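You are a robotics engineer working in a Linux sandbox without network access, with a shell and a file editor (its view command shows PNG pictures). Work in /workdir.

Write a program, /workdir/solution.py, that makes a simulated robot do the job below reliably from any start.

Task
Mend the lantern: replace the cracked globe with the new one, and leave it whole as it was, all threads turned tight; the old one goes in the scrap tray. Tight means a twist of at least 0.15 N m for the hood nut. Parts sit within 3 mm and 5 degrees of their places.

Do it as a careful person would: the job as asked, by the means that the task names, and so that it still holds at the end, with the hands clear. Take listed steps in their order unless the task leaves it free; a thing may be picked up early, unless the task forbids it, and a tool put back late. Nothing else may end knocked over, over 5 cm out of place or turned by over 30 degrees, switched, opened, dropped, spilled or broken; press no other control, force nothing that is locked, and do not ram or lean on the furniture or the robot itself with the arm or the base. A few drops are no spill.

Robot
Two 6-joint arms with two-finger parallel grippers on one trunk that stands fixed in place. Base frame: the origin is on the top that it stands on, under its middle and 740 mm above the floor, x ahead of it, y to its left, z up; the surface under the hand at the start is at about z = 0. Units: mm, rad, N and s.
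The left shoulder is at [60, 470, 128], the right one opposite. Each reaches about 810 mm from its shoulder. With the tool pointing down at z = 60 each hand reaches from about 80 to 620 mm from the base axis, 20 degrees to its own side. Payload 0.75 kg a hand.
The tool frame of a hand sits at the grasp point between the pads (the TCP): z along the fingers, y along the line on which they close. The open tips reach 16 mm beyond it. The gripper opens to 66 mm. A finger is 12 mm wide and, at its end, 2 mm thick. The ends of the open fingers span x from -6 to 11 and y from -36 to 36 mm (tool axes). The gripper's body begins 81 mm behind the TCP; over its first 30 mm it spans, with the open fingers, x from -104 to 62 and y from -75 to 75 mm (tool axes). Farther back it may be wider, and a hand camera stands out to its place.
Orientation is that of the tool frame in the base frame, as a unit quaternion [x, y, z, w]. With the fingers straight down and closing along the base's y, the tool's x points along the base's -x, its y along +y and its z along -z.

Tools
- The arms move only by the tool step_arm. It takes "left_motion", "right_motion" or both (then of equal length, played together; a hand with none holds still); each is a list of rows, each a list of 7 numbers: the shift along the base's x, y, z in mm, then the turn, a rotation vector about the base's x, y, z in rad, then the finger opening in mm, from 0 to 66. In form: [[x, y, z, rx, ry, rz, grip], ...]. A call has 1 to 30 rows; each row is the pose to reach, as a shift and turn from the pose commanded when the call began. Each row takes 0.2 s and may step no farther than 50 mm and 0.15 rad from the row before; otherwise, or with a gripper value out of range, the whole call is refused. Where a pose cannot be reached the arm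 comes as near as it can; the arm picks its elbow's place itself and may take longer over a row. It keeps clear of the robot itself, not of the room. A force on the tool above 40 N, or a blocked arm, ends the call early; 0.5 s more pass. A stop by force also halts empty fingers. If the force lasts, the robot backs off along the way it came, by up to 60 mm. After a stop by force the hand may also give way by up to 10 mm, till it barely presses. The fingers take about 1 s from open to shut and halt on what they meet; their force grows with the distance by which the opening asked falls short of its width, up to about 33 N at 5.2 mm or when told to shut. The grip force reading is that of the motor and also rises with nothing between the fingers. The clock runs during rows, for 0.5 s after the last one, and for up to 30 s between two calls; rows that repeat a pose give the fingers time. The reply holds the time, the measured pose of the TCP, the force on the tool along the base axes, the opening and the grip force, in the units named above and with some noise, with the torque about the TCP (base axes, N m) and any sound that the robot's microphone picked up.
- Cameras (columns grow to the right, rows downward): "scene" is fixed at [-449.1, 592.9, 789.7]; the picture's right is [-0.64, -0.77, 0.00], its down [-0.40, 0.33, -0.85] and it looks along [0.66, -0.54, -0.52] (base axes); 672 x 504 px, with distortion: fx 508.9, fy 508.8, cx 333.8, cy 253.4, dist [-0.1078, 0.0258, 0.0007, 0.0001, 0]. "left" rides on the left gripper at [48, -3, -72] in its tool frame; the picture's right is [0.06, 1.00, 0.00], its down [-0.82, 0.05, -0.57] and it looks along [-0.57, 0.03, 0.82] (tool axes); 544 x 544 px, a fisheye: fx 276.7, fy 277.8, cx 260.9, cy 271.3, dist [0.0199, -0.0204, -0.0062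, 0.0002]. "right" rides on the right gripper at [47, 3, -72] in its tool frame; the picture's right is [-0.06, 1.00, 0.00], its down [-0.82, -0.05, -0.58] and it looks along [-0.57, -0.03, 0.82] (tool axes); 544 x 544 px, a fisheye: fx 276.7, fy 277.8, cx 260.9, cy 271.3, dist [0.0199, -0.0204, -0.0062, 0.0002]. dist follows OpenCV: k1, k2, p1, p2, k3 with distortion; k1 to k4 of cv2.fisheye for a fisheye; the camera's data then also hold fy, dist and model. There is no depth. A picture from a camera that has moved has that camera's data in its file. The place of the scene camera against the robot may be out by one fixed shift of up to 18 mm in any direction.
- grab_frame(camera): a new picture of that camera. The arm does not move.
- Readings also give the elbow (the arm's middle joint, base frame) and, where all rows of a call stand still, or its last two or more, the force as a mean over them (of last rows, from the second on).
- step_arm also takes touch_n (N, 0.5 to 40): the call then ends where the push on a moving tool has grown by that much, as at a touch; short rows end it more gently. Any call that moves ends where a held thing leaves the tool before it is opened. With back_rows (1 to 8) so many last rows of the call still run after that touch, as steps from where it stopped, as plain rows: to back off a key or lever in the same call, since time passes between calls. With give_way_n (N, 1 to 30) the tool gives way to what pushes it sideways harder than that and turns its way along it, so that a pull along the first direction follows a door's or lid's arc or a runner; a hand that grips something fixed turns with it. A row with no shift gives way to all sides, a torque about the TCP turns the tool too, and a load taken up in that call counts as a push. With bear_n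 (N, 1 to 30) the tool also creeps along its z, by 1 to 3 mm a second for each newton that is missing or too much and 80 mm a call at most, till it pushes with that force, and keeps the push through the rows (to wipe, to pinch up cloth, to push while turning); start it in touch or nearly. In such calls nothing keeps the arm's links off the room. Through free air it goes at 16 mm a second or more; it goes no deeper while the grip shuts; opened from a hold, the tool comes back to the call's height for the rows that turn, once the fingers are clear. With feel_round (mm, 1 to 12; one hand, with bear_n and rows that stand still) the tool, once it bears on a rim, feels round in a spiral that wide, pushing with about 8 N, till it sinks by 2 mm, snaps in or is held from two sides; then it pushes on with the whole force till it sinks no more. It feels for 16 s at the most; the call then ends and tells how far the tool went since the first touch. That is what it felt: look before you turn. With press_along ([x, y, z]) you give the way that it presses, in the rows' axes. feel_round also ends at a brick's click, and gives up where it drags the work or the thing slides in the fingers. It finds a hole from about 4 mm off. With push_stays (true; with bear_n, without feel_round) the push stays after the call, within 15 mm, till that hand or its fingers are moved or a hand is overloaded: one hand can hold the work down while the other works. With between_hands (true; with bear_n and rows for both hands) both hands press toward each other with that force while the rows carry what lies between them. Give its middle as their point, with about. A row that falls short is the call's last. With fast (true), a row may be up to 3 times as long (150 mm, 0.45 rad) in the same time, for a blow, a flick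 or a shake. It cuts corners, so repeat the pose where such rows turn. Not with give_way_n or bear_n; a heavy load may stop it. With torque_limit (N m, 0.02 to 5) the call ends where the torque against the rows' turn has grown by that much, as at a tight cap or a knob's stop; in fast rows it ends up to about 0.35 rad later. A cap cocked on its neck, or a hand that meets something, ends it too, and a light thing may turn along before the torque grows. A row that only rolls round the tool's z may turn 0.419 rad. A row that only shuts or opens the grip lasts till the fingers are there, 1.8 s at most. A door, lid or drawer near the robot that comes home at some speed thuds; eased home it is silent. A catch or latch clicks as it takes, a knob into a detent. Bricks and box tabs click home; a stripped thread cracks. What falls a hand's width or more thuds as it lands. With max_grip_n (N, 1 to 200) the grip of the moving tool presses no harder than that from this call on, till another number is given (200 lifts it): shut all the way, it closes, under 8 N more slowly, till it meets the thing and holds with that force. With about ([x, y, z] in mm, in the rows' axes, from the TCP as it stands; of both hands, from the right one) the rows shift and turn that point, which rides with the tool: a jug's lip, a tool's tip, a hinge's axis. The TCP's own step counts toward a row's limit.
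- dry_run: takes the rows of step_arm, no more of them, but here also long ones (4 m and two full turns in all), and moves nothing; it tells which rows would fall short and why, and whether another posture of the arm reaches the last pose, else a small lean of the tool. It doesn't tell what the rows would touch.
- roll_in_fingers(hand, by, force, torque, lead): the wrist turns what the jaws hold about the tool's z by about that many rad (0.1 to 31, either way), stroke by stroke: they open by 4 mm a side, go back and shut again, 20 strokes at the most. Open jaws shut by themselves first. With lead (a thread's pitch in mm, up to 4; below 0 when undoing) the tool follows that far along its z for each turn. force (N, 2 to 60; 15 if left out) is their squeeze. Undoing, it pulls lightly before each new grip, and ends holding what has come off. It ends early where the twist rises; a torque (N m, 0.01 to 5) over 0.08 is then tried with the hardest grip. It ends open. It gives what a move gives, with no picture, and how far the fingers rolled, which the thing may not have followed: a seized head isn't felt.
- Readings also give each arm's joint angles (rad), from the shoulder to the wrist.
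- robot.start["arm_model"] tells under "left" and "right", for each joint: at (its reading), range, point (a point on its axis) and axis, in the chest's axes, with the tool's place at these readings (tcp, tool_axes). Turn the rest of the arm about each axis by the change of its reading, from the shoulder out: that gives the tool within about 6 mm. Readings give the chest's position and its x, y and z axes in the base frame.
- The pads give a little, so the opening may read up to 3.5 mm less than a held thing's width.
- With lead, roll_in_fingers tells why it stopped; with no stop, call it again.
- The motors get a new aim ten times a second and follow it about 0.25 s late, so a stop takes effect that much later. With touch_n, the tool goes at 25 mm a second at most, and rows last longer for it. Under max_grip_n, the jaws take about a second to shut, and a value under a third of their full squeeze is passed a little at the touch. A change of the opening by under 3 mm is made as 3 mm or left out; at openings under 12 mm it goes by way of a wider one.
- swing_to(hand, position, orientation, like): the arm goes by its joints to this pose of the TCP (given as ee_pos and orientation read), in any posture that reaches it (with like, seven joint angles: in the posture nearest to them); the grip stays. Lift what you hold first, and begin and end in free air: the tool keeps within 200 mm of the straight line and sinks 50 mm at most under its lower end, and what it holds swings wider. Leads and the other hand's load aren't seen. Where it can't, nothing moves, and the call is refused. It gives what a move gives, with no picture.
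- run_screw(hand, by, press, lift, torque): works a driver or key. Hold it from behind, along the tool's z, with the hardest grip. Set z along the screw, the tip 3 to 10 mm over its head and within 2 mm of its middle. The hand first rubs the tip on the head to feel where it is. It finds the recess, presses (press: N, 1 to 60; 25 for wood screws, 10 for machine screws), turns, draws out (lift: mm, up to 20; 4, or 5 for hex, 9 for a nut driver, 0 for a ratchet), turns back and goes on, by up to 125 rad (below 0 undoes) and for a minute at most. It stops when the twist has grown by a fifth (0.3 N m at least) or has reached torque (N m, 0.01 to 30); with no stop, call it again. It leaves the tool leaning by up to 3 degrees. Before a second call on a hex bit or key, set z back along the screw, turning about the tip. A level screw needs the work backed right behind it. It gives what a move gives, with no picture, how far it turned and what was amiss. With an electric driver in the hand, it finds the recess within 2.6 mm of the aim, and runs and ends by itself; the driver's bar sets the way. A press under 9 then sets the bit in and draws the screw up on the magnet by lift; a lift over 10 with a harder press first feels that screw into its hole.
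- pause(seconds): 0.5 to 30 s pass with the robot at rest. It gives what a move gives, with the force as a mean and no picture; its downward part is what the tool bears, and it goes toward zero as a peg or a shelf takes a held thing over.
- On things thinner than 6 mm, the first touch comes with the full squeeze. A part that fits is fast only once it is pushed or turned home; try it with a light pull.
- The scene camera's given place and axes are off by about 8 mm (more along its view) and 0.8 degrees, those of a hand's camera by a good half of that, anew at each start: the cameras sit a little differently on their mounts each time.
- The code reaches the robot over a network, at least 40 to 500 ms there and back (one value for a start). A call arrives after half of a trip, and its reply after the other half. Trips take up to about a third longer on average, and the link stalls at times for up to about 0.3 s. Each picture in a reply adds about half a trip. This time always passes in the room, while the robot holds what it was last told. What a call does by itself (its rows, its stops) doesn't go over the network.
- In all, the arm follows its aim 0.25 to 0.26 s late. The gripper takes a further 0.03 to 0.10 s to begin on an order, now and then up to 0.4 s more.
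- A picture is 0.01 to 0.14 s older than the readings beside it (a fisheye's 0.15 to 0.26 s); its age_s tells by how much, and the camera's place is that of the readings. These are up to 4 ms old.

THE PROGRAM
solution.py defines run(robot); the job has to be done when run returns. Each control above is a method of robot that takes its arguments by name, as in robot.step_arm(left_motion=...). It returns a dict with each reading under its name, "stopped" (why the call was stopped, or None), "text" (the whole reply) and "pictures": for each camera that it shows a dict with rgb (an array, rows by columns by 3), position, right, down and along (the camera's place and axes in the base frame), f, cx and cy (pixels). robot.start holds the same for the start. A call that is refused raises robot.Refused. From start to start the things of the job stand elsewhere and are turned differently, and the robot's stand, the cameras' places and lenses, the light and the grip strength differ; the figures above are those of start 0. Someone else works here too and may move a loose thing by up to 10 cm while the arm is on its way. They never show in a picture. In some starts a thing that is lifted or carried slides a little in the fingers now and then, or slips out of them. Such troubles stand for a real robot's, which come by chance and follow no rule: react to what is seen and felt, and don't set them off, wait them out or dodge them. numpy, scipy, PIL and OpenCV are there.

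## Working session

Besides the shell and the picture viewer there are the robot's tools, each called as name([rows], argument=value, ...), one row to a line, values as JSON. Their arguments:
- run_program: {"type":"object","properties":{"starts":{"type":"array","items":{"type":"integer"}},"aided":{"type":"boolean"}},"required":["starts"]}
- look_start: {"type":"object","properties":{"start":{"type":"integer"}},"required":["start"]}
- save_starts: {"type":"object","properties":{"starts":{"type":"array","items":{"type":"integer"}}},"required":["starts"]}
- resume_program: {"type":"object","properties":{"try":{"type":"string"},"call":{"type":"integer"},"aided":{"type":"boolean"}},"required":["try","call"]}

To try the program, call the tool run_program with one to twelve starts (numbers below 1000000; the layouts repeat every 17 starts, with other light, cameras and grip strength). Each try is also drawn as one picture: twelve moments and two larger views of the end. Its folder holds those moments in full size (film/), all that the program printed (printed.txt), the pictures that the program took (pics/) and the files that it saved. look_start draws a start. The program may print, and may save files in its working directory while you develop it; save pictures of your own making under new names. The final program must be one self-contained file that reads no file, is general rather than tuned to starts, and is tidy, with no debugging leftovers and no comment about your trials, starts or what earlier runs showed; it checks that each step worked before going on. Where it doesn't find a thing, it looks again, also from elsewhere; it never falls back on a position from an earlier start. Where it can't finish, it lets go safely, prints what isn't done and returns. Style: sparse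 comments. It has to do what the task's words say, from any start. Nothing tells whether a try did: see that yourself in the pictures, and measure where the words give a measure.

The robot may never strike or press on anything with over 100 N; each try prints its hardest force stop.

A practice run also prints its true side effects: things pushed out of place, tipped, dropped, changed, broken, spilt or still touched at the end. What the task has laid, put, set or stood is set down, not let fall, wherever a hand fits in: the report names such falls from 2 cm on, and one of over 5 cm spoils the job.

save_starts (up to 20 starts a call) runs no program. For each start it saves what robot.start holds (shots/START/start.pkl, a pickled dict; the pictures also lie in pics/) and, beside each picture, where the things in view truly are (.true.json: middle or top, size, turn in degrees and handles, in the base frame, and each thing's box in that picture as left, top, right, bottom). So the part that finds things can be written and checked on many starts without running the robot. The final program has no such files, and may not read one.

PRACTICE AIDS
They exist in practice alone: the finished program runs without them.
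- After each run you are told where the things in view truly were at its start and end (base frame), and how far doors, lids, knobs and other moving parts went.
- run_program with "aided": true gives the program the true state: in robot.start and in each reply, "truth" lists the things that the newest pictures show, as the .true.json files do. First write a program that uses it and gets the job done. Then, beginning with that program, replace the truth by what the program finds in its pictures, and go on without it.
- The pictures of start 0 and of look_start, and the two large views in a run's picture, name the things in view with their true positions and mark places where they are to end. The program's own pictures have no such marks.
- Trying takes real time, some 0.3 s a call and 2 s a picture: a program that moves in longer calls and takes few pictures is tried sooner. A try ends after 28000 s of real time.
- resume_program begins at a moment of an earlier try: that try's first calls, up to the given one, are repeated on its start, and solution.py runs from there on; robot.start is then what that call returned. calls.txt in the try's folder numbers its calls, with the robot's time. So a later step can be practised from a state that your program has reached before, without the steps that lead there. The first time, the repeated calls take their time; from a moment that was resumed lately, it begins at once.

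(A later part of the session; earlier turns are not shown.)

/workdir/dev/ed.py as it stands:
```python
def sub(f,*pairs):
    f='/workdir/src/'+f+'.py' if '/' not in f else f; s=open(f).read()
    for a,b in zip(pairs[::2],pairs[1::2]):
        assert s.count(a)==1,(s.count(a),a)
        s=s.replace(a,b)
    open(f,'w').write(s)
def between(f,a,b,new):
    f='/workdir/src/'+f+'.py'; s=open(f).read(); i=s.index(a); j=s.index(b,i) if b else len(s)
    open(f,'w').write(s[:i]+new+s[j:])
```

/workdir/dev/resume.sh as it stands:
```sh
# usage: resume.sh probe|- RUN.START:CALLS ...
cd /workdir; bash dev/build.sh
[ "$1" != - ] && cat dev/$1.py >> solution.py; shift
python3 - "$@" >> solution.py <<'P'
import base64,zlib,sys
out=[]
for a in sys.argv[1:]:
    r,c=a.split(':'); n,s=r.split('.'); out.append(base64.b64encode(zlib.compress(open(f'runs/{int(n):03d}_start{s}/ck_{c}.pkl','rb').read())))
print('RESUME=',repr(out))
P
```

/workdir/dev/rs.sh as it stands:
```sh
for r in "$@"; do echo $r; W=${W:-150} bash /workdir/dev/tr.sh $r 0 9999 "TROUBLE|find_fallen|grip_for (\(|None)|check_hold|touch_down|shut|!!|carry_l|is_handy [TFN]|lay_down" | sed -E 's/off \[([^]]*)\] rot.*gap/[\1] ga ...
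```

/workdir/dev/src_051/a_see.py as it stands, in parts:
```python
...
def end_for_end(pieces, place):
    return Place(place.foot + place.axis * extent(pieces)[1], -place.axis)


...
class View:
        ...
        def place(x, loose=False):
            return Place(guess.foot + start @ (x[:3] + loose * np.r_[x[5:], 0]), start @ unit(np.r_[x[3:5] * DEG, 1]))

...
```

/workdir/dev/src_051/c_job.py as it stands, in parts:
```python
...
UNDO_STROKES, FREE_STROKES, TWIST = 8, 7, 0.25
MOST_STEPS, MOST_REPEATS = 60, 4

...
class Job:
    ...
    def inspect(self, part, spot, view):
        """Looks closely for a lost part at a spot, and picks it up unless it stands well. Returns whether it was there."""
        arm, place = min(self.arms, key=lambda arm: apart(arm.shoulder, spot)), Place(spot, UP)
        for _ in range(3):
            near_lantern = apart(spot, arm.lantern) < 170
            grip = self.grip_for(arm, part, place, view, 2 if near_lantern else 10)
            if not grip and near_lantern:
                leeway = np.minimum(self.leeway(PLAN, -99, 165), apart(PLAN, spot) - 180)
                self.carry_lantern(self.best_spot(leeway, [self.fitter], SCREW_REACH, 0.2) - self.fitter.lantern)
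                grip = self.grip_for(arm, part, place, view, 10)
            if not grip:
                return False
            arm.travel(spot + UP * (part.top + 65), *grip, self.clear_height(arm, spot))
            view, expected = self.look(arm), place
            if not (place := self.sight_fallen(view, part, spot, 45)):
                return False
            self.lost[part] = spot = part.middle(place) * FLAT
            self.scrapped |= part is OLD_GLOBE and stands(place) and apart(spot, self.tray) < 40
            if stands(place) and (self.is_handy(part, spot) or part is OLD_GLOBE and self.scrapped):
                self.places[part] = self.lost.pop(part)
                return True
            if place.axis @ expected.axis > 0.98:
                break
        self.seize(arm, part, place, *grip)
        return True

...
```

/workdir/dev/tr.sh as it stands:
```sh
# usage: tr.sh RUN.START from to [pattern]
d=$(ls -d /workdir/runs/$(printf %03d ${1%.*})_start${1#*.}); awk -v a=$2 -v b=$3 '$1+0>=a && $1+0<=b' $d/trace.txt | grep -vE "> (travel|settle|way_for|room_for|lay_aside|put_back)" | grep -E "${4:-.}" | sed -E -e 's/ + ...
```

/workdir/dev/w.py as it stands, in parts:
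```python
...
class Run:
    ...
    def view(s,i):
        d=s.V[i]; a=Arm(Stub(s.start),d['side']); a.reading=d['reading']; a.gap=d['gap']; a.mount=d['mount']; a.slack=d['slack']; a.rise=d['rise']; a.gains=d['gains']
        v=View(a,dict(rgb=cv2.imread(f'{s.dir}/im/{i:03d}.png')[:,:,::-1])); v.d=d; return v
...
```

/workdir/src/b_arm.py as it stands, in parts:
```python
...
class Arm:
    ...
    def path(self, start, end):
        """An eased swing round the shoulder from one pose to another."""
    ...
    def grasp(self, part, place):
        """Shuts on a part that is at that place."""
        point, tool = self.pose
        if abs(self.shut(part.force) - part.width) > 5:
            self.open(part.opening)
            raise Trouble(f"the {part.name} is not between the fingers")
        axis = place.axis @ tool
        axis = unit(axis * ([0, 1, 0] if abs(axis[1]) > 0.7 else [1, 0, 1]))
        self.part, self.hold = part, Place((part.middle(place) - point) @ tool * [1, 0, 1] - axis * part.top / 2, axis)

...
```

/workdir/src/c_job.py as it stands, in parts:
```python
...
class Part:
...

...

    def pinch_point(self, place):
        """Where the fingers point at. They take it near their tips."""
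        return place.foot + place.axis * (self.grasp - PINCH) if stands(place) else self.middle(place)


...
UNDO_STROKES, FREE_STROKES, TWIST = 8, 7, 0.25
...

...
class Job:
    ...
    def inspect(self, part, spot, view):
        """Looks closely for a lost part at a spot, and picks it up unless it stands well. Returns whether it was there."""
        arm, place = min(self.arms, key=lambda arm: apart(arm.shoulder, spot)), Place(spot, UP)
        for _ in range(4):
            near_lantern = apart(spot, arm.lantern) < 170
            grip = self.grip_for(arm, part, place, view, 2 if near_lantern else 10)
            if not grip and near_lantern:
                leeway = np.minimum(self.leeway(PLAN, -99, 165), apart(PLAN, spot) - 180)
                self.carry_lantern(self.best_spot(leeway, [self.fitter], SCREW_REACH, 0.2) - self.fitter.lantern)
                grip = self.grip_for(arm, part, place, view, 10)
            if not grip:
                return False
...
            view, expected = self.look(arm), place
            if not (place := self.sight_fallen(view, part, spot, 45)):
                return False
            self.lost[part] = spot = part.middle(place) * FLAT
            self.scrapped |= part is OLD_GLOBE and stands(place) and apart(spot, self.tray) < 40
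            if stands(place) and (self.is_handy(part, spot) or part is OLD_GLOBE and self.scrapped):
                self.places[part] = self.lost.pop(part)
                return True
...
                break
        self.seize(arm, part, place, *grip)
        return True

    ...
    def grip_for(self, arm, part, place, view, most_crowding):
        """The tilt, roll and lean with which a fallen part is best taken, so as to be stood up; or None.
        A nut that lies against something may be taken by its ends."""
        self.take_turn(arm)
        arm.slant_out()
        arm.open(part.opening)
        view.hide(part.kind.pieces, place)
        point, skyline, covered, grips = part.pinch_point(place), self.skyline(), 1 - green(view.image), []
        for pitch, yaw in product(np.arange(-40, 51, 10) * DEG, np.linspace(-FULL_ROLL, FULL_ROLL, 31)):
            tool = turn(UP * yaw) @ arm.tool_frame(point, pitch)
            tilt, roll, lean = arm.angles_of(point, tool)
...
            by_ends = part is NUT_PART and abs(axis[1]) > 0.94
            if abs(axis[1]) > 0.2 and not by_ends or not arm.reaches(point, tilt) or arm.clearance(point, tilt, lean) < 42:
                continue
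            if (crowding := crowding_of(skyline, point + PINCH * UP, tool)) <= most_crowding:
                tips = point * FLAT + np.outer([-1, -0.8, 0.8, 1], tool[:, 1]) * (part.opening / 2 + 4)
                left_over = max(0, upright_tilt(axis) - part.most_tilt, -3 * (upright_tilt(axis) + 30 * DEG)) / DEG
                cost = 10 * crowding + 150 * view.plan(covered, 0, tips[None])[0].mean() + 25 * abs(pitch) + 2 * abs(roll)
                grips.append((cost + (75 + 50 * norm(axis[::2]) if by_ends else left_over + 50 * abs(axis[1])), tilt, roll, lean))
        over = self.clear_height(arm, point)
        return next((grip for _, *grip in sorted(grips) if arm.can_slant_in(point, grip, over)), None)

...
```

```bash
cd /workdir; ls runs | tail -4; W=110 N=26 bash dev/rs.sh 66.60 67.76 68.69 69.71 | grep -v "None None"
```

```text
066_start60
067_start76
068_start69
069_start71
66.60
 242.1 v0 NUT [177.5 -458.8 12.4] [-0.4, 0.92, -0.0]
 242.1 grip_for (-0.86,3.02,-0.15)
 265.1 v1 NUT [181.5 -454. 12.4] [-0.47, 0.88, 0.0]
 269.4 grip_for (-0.52,0.00,0.00)
 289.8 v2 NUT [181.5 -453.7 12.4] [-0.6, 0.8, 0.0]
 304.5 shut r [185. -444.1 20.3] t-30 [-0.3 -1.3 -1.6] gap 23.4 
 307.2 check_hold v4 hold [2.9 -9. 4.2] [21.1 51. 15
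 307.2 > lay_down R 
 316.4 check_hold v5 hold [2.9 -9.1 4.2] [19.5 51.3 1
 330.5 touch_down True foot [185.2 -268.3 13.] lantern [156.9 -95.]
 344.8 v6 NUT [174.4 -278.7 12.4] [-0.34, 0.94, 0.0]
 344.8 grip_for (0.00,-0.20,0.00)
 351.6 v7 NUT [164.4 -265.4 12.4] [0.85, -0.53, -0.0]
 351.6 grip_for (0.00,1.57,0.70)
 366.1 v8 NUT [183.1 -269. 12.4] [-0.85, 0.53, 0.0]
 369.9 grip_for (0.00,-1.57,-0.70)
 388.8 v9 NUT [184.9 -280.1 12.4] [-0.84, 0.54, -0.0]
 411.0 shut r [165.1 -267.2 21.8] t0 r-1.57 [-0. 0.6 -1.5] gap 24
 413.7 check_hold v12 hold [13.6 1.2 20.] [-46.9 -5.8 -
 413.7 > lay_down R 
 425.7 check_hold v13 hold [15.2 1.5 17.] [-48.2 -6.9
 438.1 touch_down True foot [214.8 -346.7 0.7] lantern [156.9 -95.]
 461.0 v14 NUT [207.7 -349.9 0.] [0.0, 0.0, 1.0]
 461.0 grip_for (0.00,0.00,0.00)
 467.1 v15 NUT [207.9 -349.7 0.] [0.0, 0.0, 1.0]
 467.1 is_handy True
67.76
 293.7 v0 HOOD [249. -248.2 -0.1] [0.0, 0.0, 1.0]
 296.2 grip_for (0.00,1.57,0.17)
 304.3 v1 HOOD [248.4 -251.7 -0.1] [0.0, 0.0, 1.0]
 304.3 is_handy False
 323.9 shut r [250.9 -254.8 37.8] t0 r1.57 [0. -0.5 -1.4] gap 35.2 
 326.6 check_hold v4 hold [-0.3 0.2 32.] [4.5 -0.3 -57.1]
 326.6 > lay_down R 
 330.0 !! step_arm stopped in row 7 (right hand): the held thing left the tool; the commanded pose is now the 
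 330.0 !! text heard: thud
 330.0 !! TROUBLE the hood slipped out of the right hand
 352.7 v6 HOOD [278.2 -258.3 -0.1] [0.0, 0.0, 1.0]
 352.7 grip_for (0.00,0.00,0.00)
 358.3 v7 HOOD [277.6 -260.9 -0.1] [0.0, 0.0, 1.0]
 358.3 is_handy True
68.69
 391.3 v0 OLD [244.3 41.5 29.] [-0.96, -0.28, -0.0]
 391.3 grip_for (0.39,2.43,0.36)
 403.6 v1 OLD [177.1 21.9 29.] [0.95, 0.32, -0.0]
 406.4 grip_for None
 406.4 > carry_lantern [83.1 -33.4 0.] 
 446.8 shut r [254.8 -47.4 216.] t4 [0.4 0. -0.3] gap 11.8 Tz 0.
 467.8 grip_for (0.00,-1.57,-0.52)
 476.8 v6 OLD [231.2 51.2 29.] [-0.97, -0.25, 0.0]
 480.8 grip_for (0.00,1.57,0.35)
 495.4 v7 OLD [170.9 36.3 29.] [0.96, 0.26, -0.0]
 499.8 grip_for (0.00,-1.57,-0.52)
 514.1 v8 OLD [231.8 51.1 29.] [-0.97, -0.25, 0.0]
 543.2 shut l [206.5 45.4 34.2] t0 r-1.57 [-1. -0.7 3.] gap 57.4 
 546.0 check_hold v11 hold [-27.6 -0. -8.7] [50.2 0. 27.6]
 546.0 > lay_down L 
 557.1 check_hold v12 hold [-29.2 -0.3 -8.1] [50.6 0.2 26
 568.1 touch_down True foot [373.4 211.9 31.2] lantern [352.1 -68.7]
 581.2 v13 OLD [317.7 257.1 29.] [0.77, -0.64, -0.0]
 581.2 grip_for (0.00,0.00,0.00)
 588.4 v14 OLD [317.6 257.1 29.] [0.77, -0.63, -0.0]
 588.4 grip_for (-0.52,-0.00,-0.00)
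 594.9 v15 OLD [371. 212.2 29.] [-0.76, 0.65, -0.0]
 598.7 grip_for (0.52,-2.98,-0.10)
 610.1 v16 OLD [317. 254.8 29.] [0.76, -0.65, -0.0]
 613.4 grip_for (-0.52,-0.00,-0.00)
 625.0 v17 OLD [371.2 212. 29.] [-0.76, 0.65, -0.0]
69.71
 450.9 v0 NEW [361.1 -343.5 29.] [0.22, -0.98, -0.0]
 454.6 grip_for (0.00,1.38,0.00)
 462.1 v1 NEW [365.9 -339.6 29.] [0.24, -0.97, -0.0]
 462.1 grip_for (0.00,1.57,0.52)
 470.7 v2 NEW [388.4 -412.4 29.] [-0.21, 0.98, -0.0]
 474.2 grip_for (0.00,-1.57,-0.52)
 489.7 v3 NEW [360.5 -339.6 29.] [0.24, -0.97, -0.0]
 492.4 grip_for (0.00,1.57,0.52)
 507.9 v4 NEW [388.5 -412.5 29.] [-0.21, 0.98, 0.0]
 526.1 shut r [384.3 -387.2 35.] t0 r1.57 [-1.4 1.5 -0.7] gap 56.6 
 528.7 check_hold v7 hold [-26.7 0.8 -9.9] [49.1 -0.9
 528.7 > lay_down R 
 539.4 check_hold v8 hold [-27. 0.5 -9.4] [49.4 -0.4 
 552.9 touch_down True foot [308.1 -435.5 27.4] lantern [274.2 -73.6]
 565.6 v9 NEW [231.7 -445.8 29.] [0.99, 0.13, -0.0]
 565.6 grip_for (0.00,0.00,0.00)
 572.1 v10 NEW [235.3 -446.5 29.] [0.99, 0.13, -0.0]
 572.1 grip_for (-0.52,-0.00,0.00)
 578.1 v11 NEW [306.3 -435.6 29.] [-0.99, -0.14, 0.0]
 580.9 grip_for (0.17,-2.95,-0.03)
 594.0 v12 NEW [305.8 -435.3 29.] [-0.99, -0.16, 0.0]
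 609.4 shut r [268.9 -441.6 35.6] t10 r-2.95 [-1.3 -0.6 -4.1] gap 5
 612.0 check_hold v15 hold [38.9 -4.4 11.1] [-55.8 
 612.0 > lay_down R 
 614.8 !! step_arm stopped in row 7 (right hand): the held thing left the tool; the commanded pose is now the 
 614.8 !! text heard: thud
```

```bash
cd /workdir && python3 - <<'E'
import sys; sys.path.insert(0,'dev')
from ed import *
sub('c_job','''    def pinch_point(self, place):''','''    def facing(self, place, tool):
        """A globe's ends are alike, so its top is taken to be the end that faces the hand."""
        return end_for_end(self.kind.pieces, place) if not self.kind.hollow and place.axis @ tool @ [0.3, 0, 1] > 0 else place

    def pinch_point(self, place):''',
'''            axis = place.axis @ tool
            by_ends''','''            axis = part.facing(place, tool).axis @ tool
            by_ends''',
'''            if place.axis @ expected.axis > 0.98:
''','''            place = part.facing(place, view.tool)
            if place.axis @ part.facing(expected, view.tool).axis > 0.98:
''','''MOST_STEPS, MOST_REPEATS = 60, 4''','''MOST_STEPS, MOST_REPEATS = 60, 5''')
E
sed -n '/def inspect/,/def is_handy/p' src/c_job.py; bash dev/resume.sh p42 31.69:214 31.71:266 29.57:141 31.83:164
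```

```text
    def inspect(self, part, spot, view):
        """Looks closely for a lost part at a spot, and picks it up unless it stands well. Returns whether it was there."""
        arm, place = min(self.arms, key=lambda arm: apart(arm.shoulder, spot)), Place(spot, UP)
        for _ in range(4):
            near_lantern = apart(spot, arm.lantern) < 170
            grip = self.grip_for(arm, part, place, view, 2 if near_lantern else 10)
            if not grip and near_lantern:
                leeway = np.minimum(self.leeway(PLAN, -99, 165), apart(PLAN, spot) - 180)
                self.carry_lantern(self.best_spot(leeway, [self.fitter], SCREW_REACH, 0.2) - self.fitter.lantern)
                grip = self.grip_for(arm, part, place, view, 10)
            if not grip:
                return False
            arm.slant_in(part.pinch_point(place), grip, self.clear_height(arm, spot), part.top + 65)
            view, expected = self.look(arm), place
            if not (place := self.sight_fallen(view, part, spot, 45)):
                return False
            self.lost[part] = spot = part.middle(place) * FLAT
            self.scrapped |= part is OLD_GLOBE and stands(place) and apart(spot, self.tray) < 40
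            if stands(place) and (self.is_handy(part, spot) or part is OLD_GLOBE and self.scrapped):
                self.places[part] = self.lost.pop(part)
                return True
            place = part.facing(place, view.tool)
            if place.axis @ part.facing(expected, view.tool).axis > 0.98:
                break
        self.seize(arm, part, place, *grip)
        return True

    def is_handy(self, part, spot):
```

resume_program(try="031_start69", call=214)

```text
start 69: the program ran to its end; ended at 571 s after 79 calls; force stops 0; side effects: none; picture: runs/070_start69/film.png
truly, at the start (base frame, mm): canister lantern middle [266.0, -38.0, 118.0], turned -66.0 degrees; new globe middle [60.0, -262.0, 35.0], turned -72.0 degrees; lantern hood middle [253.0, -44.0, 206.0], turned -66.0 degrees; hood nut middle [253.0, -44.0, 232.0], turned -66.0 degrees; cracked globe middle [253.0, -44.0, 159.0], turned -66.0 degrees; scrap tray top [206.0, 161.0, 4.0], turned -93.0 degrees; leaflet middle [419.0, -385.0, 133.0], turned -82.0 degrees
truly, at the end (base frame, mm): canister lantern middle [350.0, -76.0, 118.0], turned -74.0 degrees; new globe middle [60.0, -262.0, 35.0], turned -72.0 degrees; lantern hood middle [6.0, -160.0, 16.0], turned -31.0 degrees; hood nut middle [170.0, -194.0, 10.0], turned -6.0 degrees; cracked globe middle [292.0, 304.0, 35.0], turned -111.0 degrees; scrap tray top [206.0, 162.0, 4.0], turned -92.0 degrees; leaflet middle [419.0, -385.0, 133.0], turned -82.0 degrees; scrap tray middle [206.0, 162.0, 14.0], turned -92.0 degrees
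Setback: the left arm was stopped: out of reach.
Not done: the cracked globe is not in the scrap tray; the new globe is not on the lantern; the hood is not on the lantern; the nut is not on the lantern; the nut is not tightened; the lantern is not back in its place.
sim 571 real 159 calls 293 views 11
```

resume_program(try="031_start71", call=266)

```text
start 71: the program ran to its end; ended at 564 s after 56 calls; force stops 0; side effects: none; picture: runs/071_start71/film.png
truly, at the start (base frame, mm): canister lantern middle [298.0, -46.0, 118.0], turned -130.0 degrees; new globe middle [354.0, -288.0, 35.0], turned -108.0 degrees; lantern hood middle [288.0, -37.0, 206.0], turned -130.0 degrees; hood nut middle [288.0, -37.0, 232.0], turned -130.0 degrees; cracked globe middle [288.0, -37.0, 159.0], turned -130.0 degrees; scrap tray top [229.0, 198.0, 4.0], turned -95.0 degrees
truly, at the end (base frame, mm): canister lantern middle [288.0, -77.0, 118.0], turned -126.0 degrees; new globe middle [271.0, -564.0, 35.0], turned 129.0 degrees; lantern hood middle [237.0, -272.0, 16.0], turned -154.0 degrees; hood nut middle [155.0, -186.0, 10.0], turned -70.0 degrees; cracked globe middle [219.0, 196.0, 39.0], turned -114.0 degrees; scrap tray top [229.0, 198.0, 4.0], turned -95.0 degrees; leaflet middle [579.0, -417.0, 133.0], turned -74.0 degrees; scrap tray middle [229.0, 198.0, 14.0], turned -95.0 degrees
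Not done: the new globe is not on the lantern; the hood is not on the lantern; the nut is not on the lantern; the nut is not tightened; the lantern is not back in its place.
sim 564 real 109 calls 322 views 9
```

```bash
cd /workdir; ls runs | tail -2; W=110 N=22 bash dev/rs.sh 70.69 71.71 | grep -v "None None"
```

```text
070_start69
071_start71
70.69
 391.3 v0 OLD [244.9 40.5 29.] [-0.96, -0.27, -0.0]
 391.3 grip_for (0.39,2.43,0.36)
 403.7 v1 OLD [177.1 22. 29.] [0.95, 0.32, -0.0]
 406.4 grip_for None
 406.4 > carry_lantern [83.1 -33.4 0.] 
 439.9 shut r [253.9 -47.3 216.] t4 [-0.5 -0.8 1.] gap 11.9 Tz
 460.6 grip_for (0.00,1.57,0.52)
 472.2 v5 OLD [171.1 35.5 29.] [0.96, 0.29, -0.0]
 489.4 shut l [196.5 42.6 35.4] t0 r1.57 [-0.9 -0.1 1.3] gap 57.0 Tz
 492.0 check_hold v7 hold [35.1 0.5 30.2] [-49.8 -1.1 -28.3
 492.0 > lay_down L 
 494.2 !! text left hand out of reach, approached as far as the arm can: row 6 (row 6: the arm would meet the 
 494.2 !! TROUBLE the left arm was stopped: out of reach
 510.8 > lay_down L 
 523.2 check_hold v8 hold [34.9 0.8 30.4] [-49.7 -1.6 -28.5
 535.0 touch_down True foot [298.7 309.5 5.4] lantern [351.7 -67.6]
 543.7 !! text left hand out of reach, approached as far as the arm can: row 2 (row 2: joint 5 at its end (1 i
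 555.4 v9 OLD [294.6 306.1 0.] [0.0, 0.0, 1.0]
 555.4 grip_for (0.00,0.00,0.00)
 561.1 v10 OLD [294. 307.7 0.] [0.0, 0.0, 1.0]
 561.1 is_handy True
71.71
 450.9 v0 NEW [361.6 -343.3 29.] [0.21, -0.98, -0.0]
 454.4 grip_for (0.00,-1.38,0.00)
 461.4 v1 NEW [384.1 -409.6 29.] [-0.23, 0.97, 0.0]
 461.4 grip_for (0.00,1.57,0.52)
 476.8 v2 NEW [388.6 -412.2 29.] [-0.21, 0.98, -0.0]
 495.7 shut r [385.3 -386.9 35.] t0 r1.57 [-0.2 1.2 -0.3] gap 57.0
 498.3 check_hold v5 hold [33.2 0.3 26.7] [-49.2 0.
 498.3 > lay_down R 
 511.1 check_hold v6 hold [32.7 0.4 29.8] [-48.7 -0.7
 525.2 touch_down True foot [272.6 -556.9 -2.5] lantern [274.2 -73.6]
 545.8 v7 NEW [268.8 -560.4 0.] [0.0, 0.0, 1.0]
 545.8 grip_for (0.00,0.00,0.00)
 553.1 v8 NEW [271.4 -561.9 0.] [0.0, 0.0, 1.0]
 553.1 is_handy True
```

```bash
cd /workdir; ls; ls dev | head -80; wc -l src/*; cat dev/build.sh
```

```text
dev
pics
runs
shots
solution.py
src
start0
view
build.sh
c1.py
c10.py
c2.py
c3.py
c4.py
c5.py
c6.py
c7.py
c8.py
c9.py
cam0.py
chk1.py
chk2.py
crop.py
e1.py
e10.py
e2.py
e20.py
e21.py
e22.py
e3.py
e4.py
e5.py
e6.py
e7.py
e8.py
e9.py
ed.py
fingfit.py
fit1.pkl
g1.py
g2.py
g3.py
g4.py
g5.py
hold.py
lib0.py
m.py
mk.sh
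modelfit.py
mont.py
mv.py
mv2.py
off.py
p1.py
p20.py
p21.py
p30.py
p31.py
p32.py
p33.py
p40.py
p41.py
p42.py
p43.py
probe.sh
q.py
rep.py
resume.sh
rp.py
rs.sh
sag.pkl
sag.py
src_019
src_022
src_023
src_026
src_031
src_051
t.sh
t1.py
t2.py
t3.py
t4.py
t5.py
t6.py
tr.sh
u.py
v0.py
  573 src/a_see.py
  363 src/b_arm.py
  743 src/c_job.py
 1679 total
cd /workdir; cat src/a_see.py src/b_arm.py src/c_job.py > solution.py
[ "$1" = final ] || cat dev/wrap.py >> solution.py
python3 -m py_compile solution.py && rm -rf __pycache__; python3 -m pyflakes solution.py 2>/dev/null | head
```

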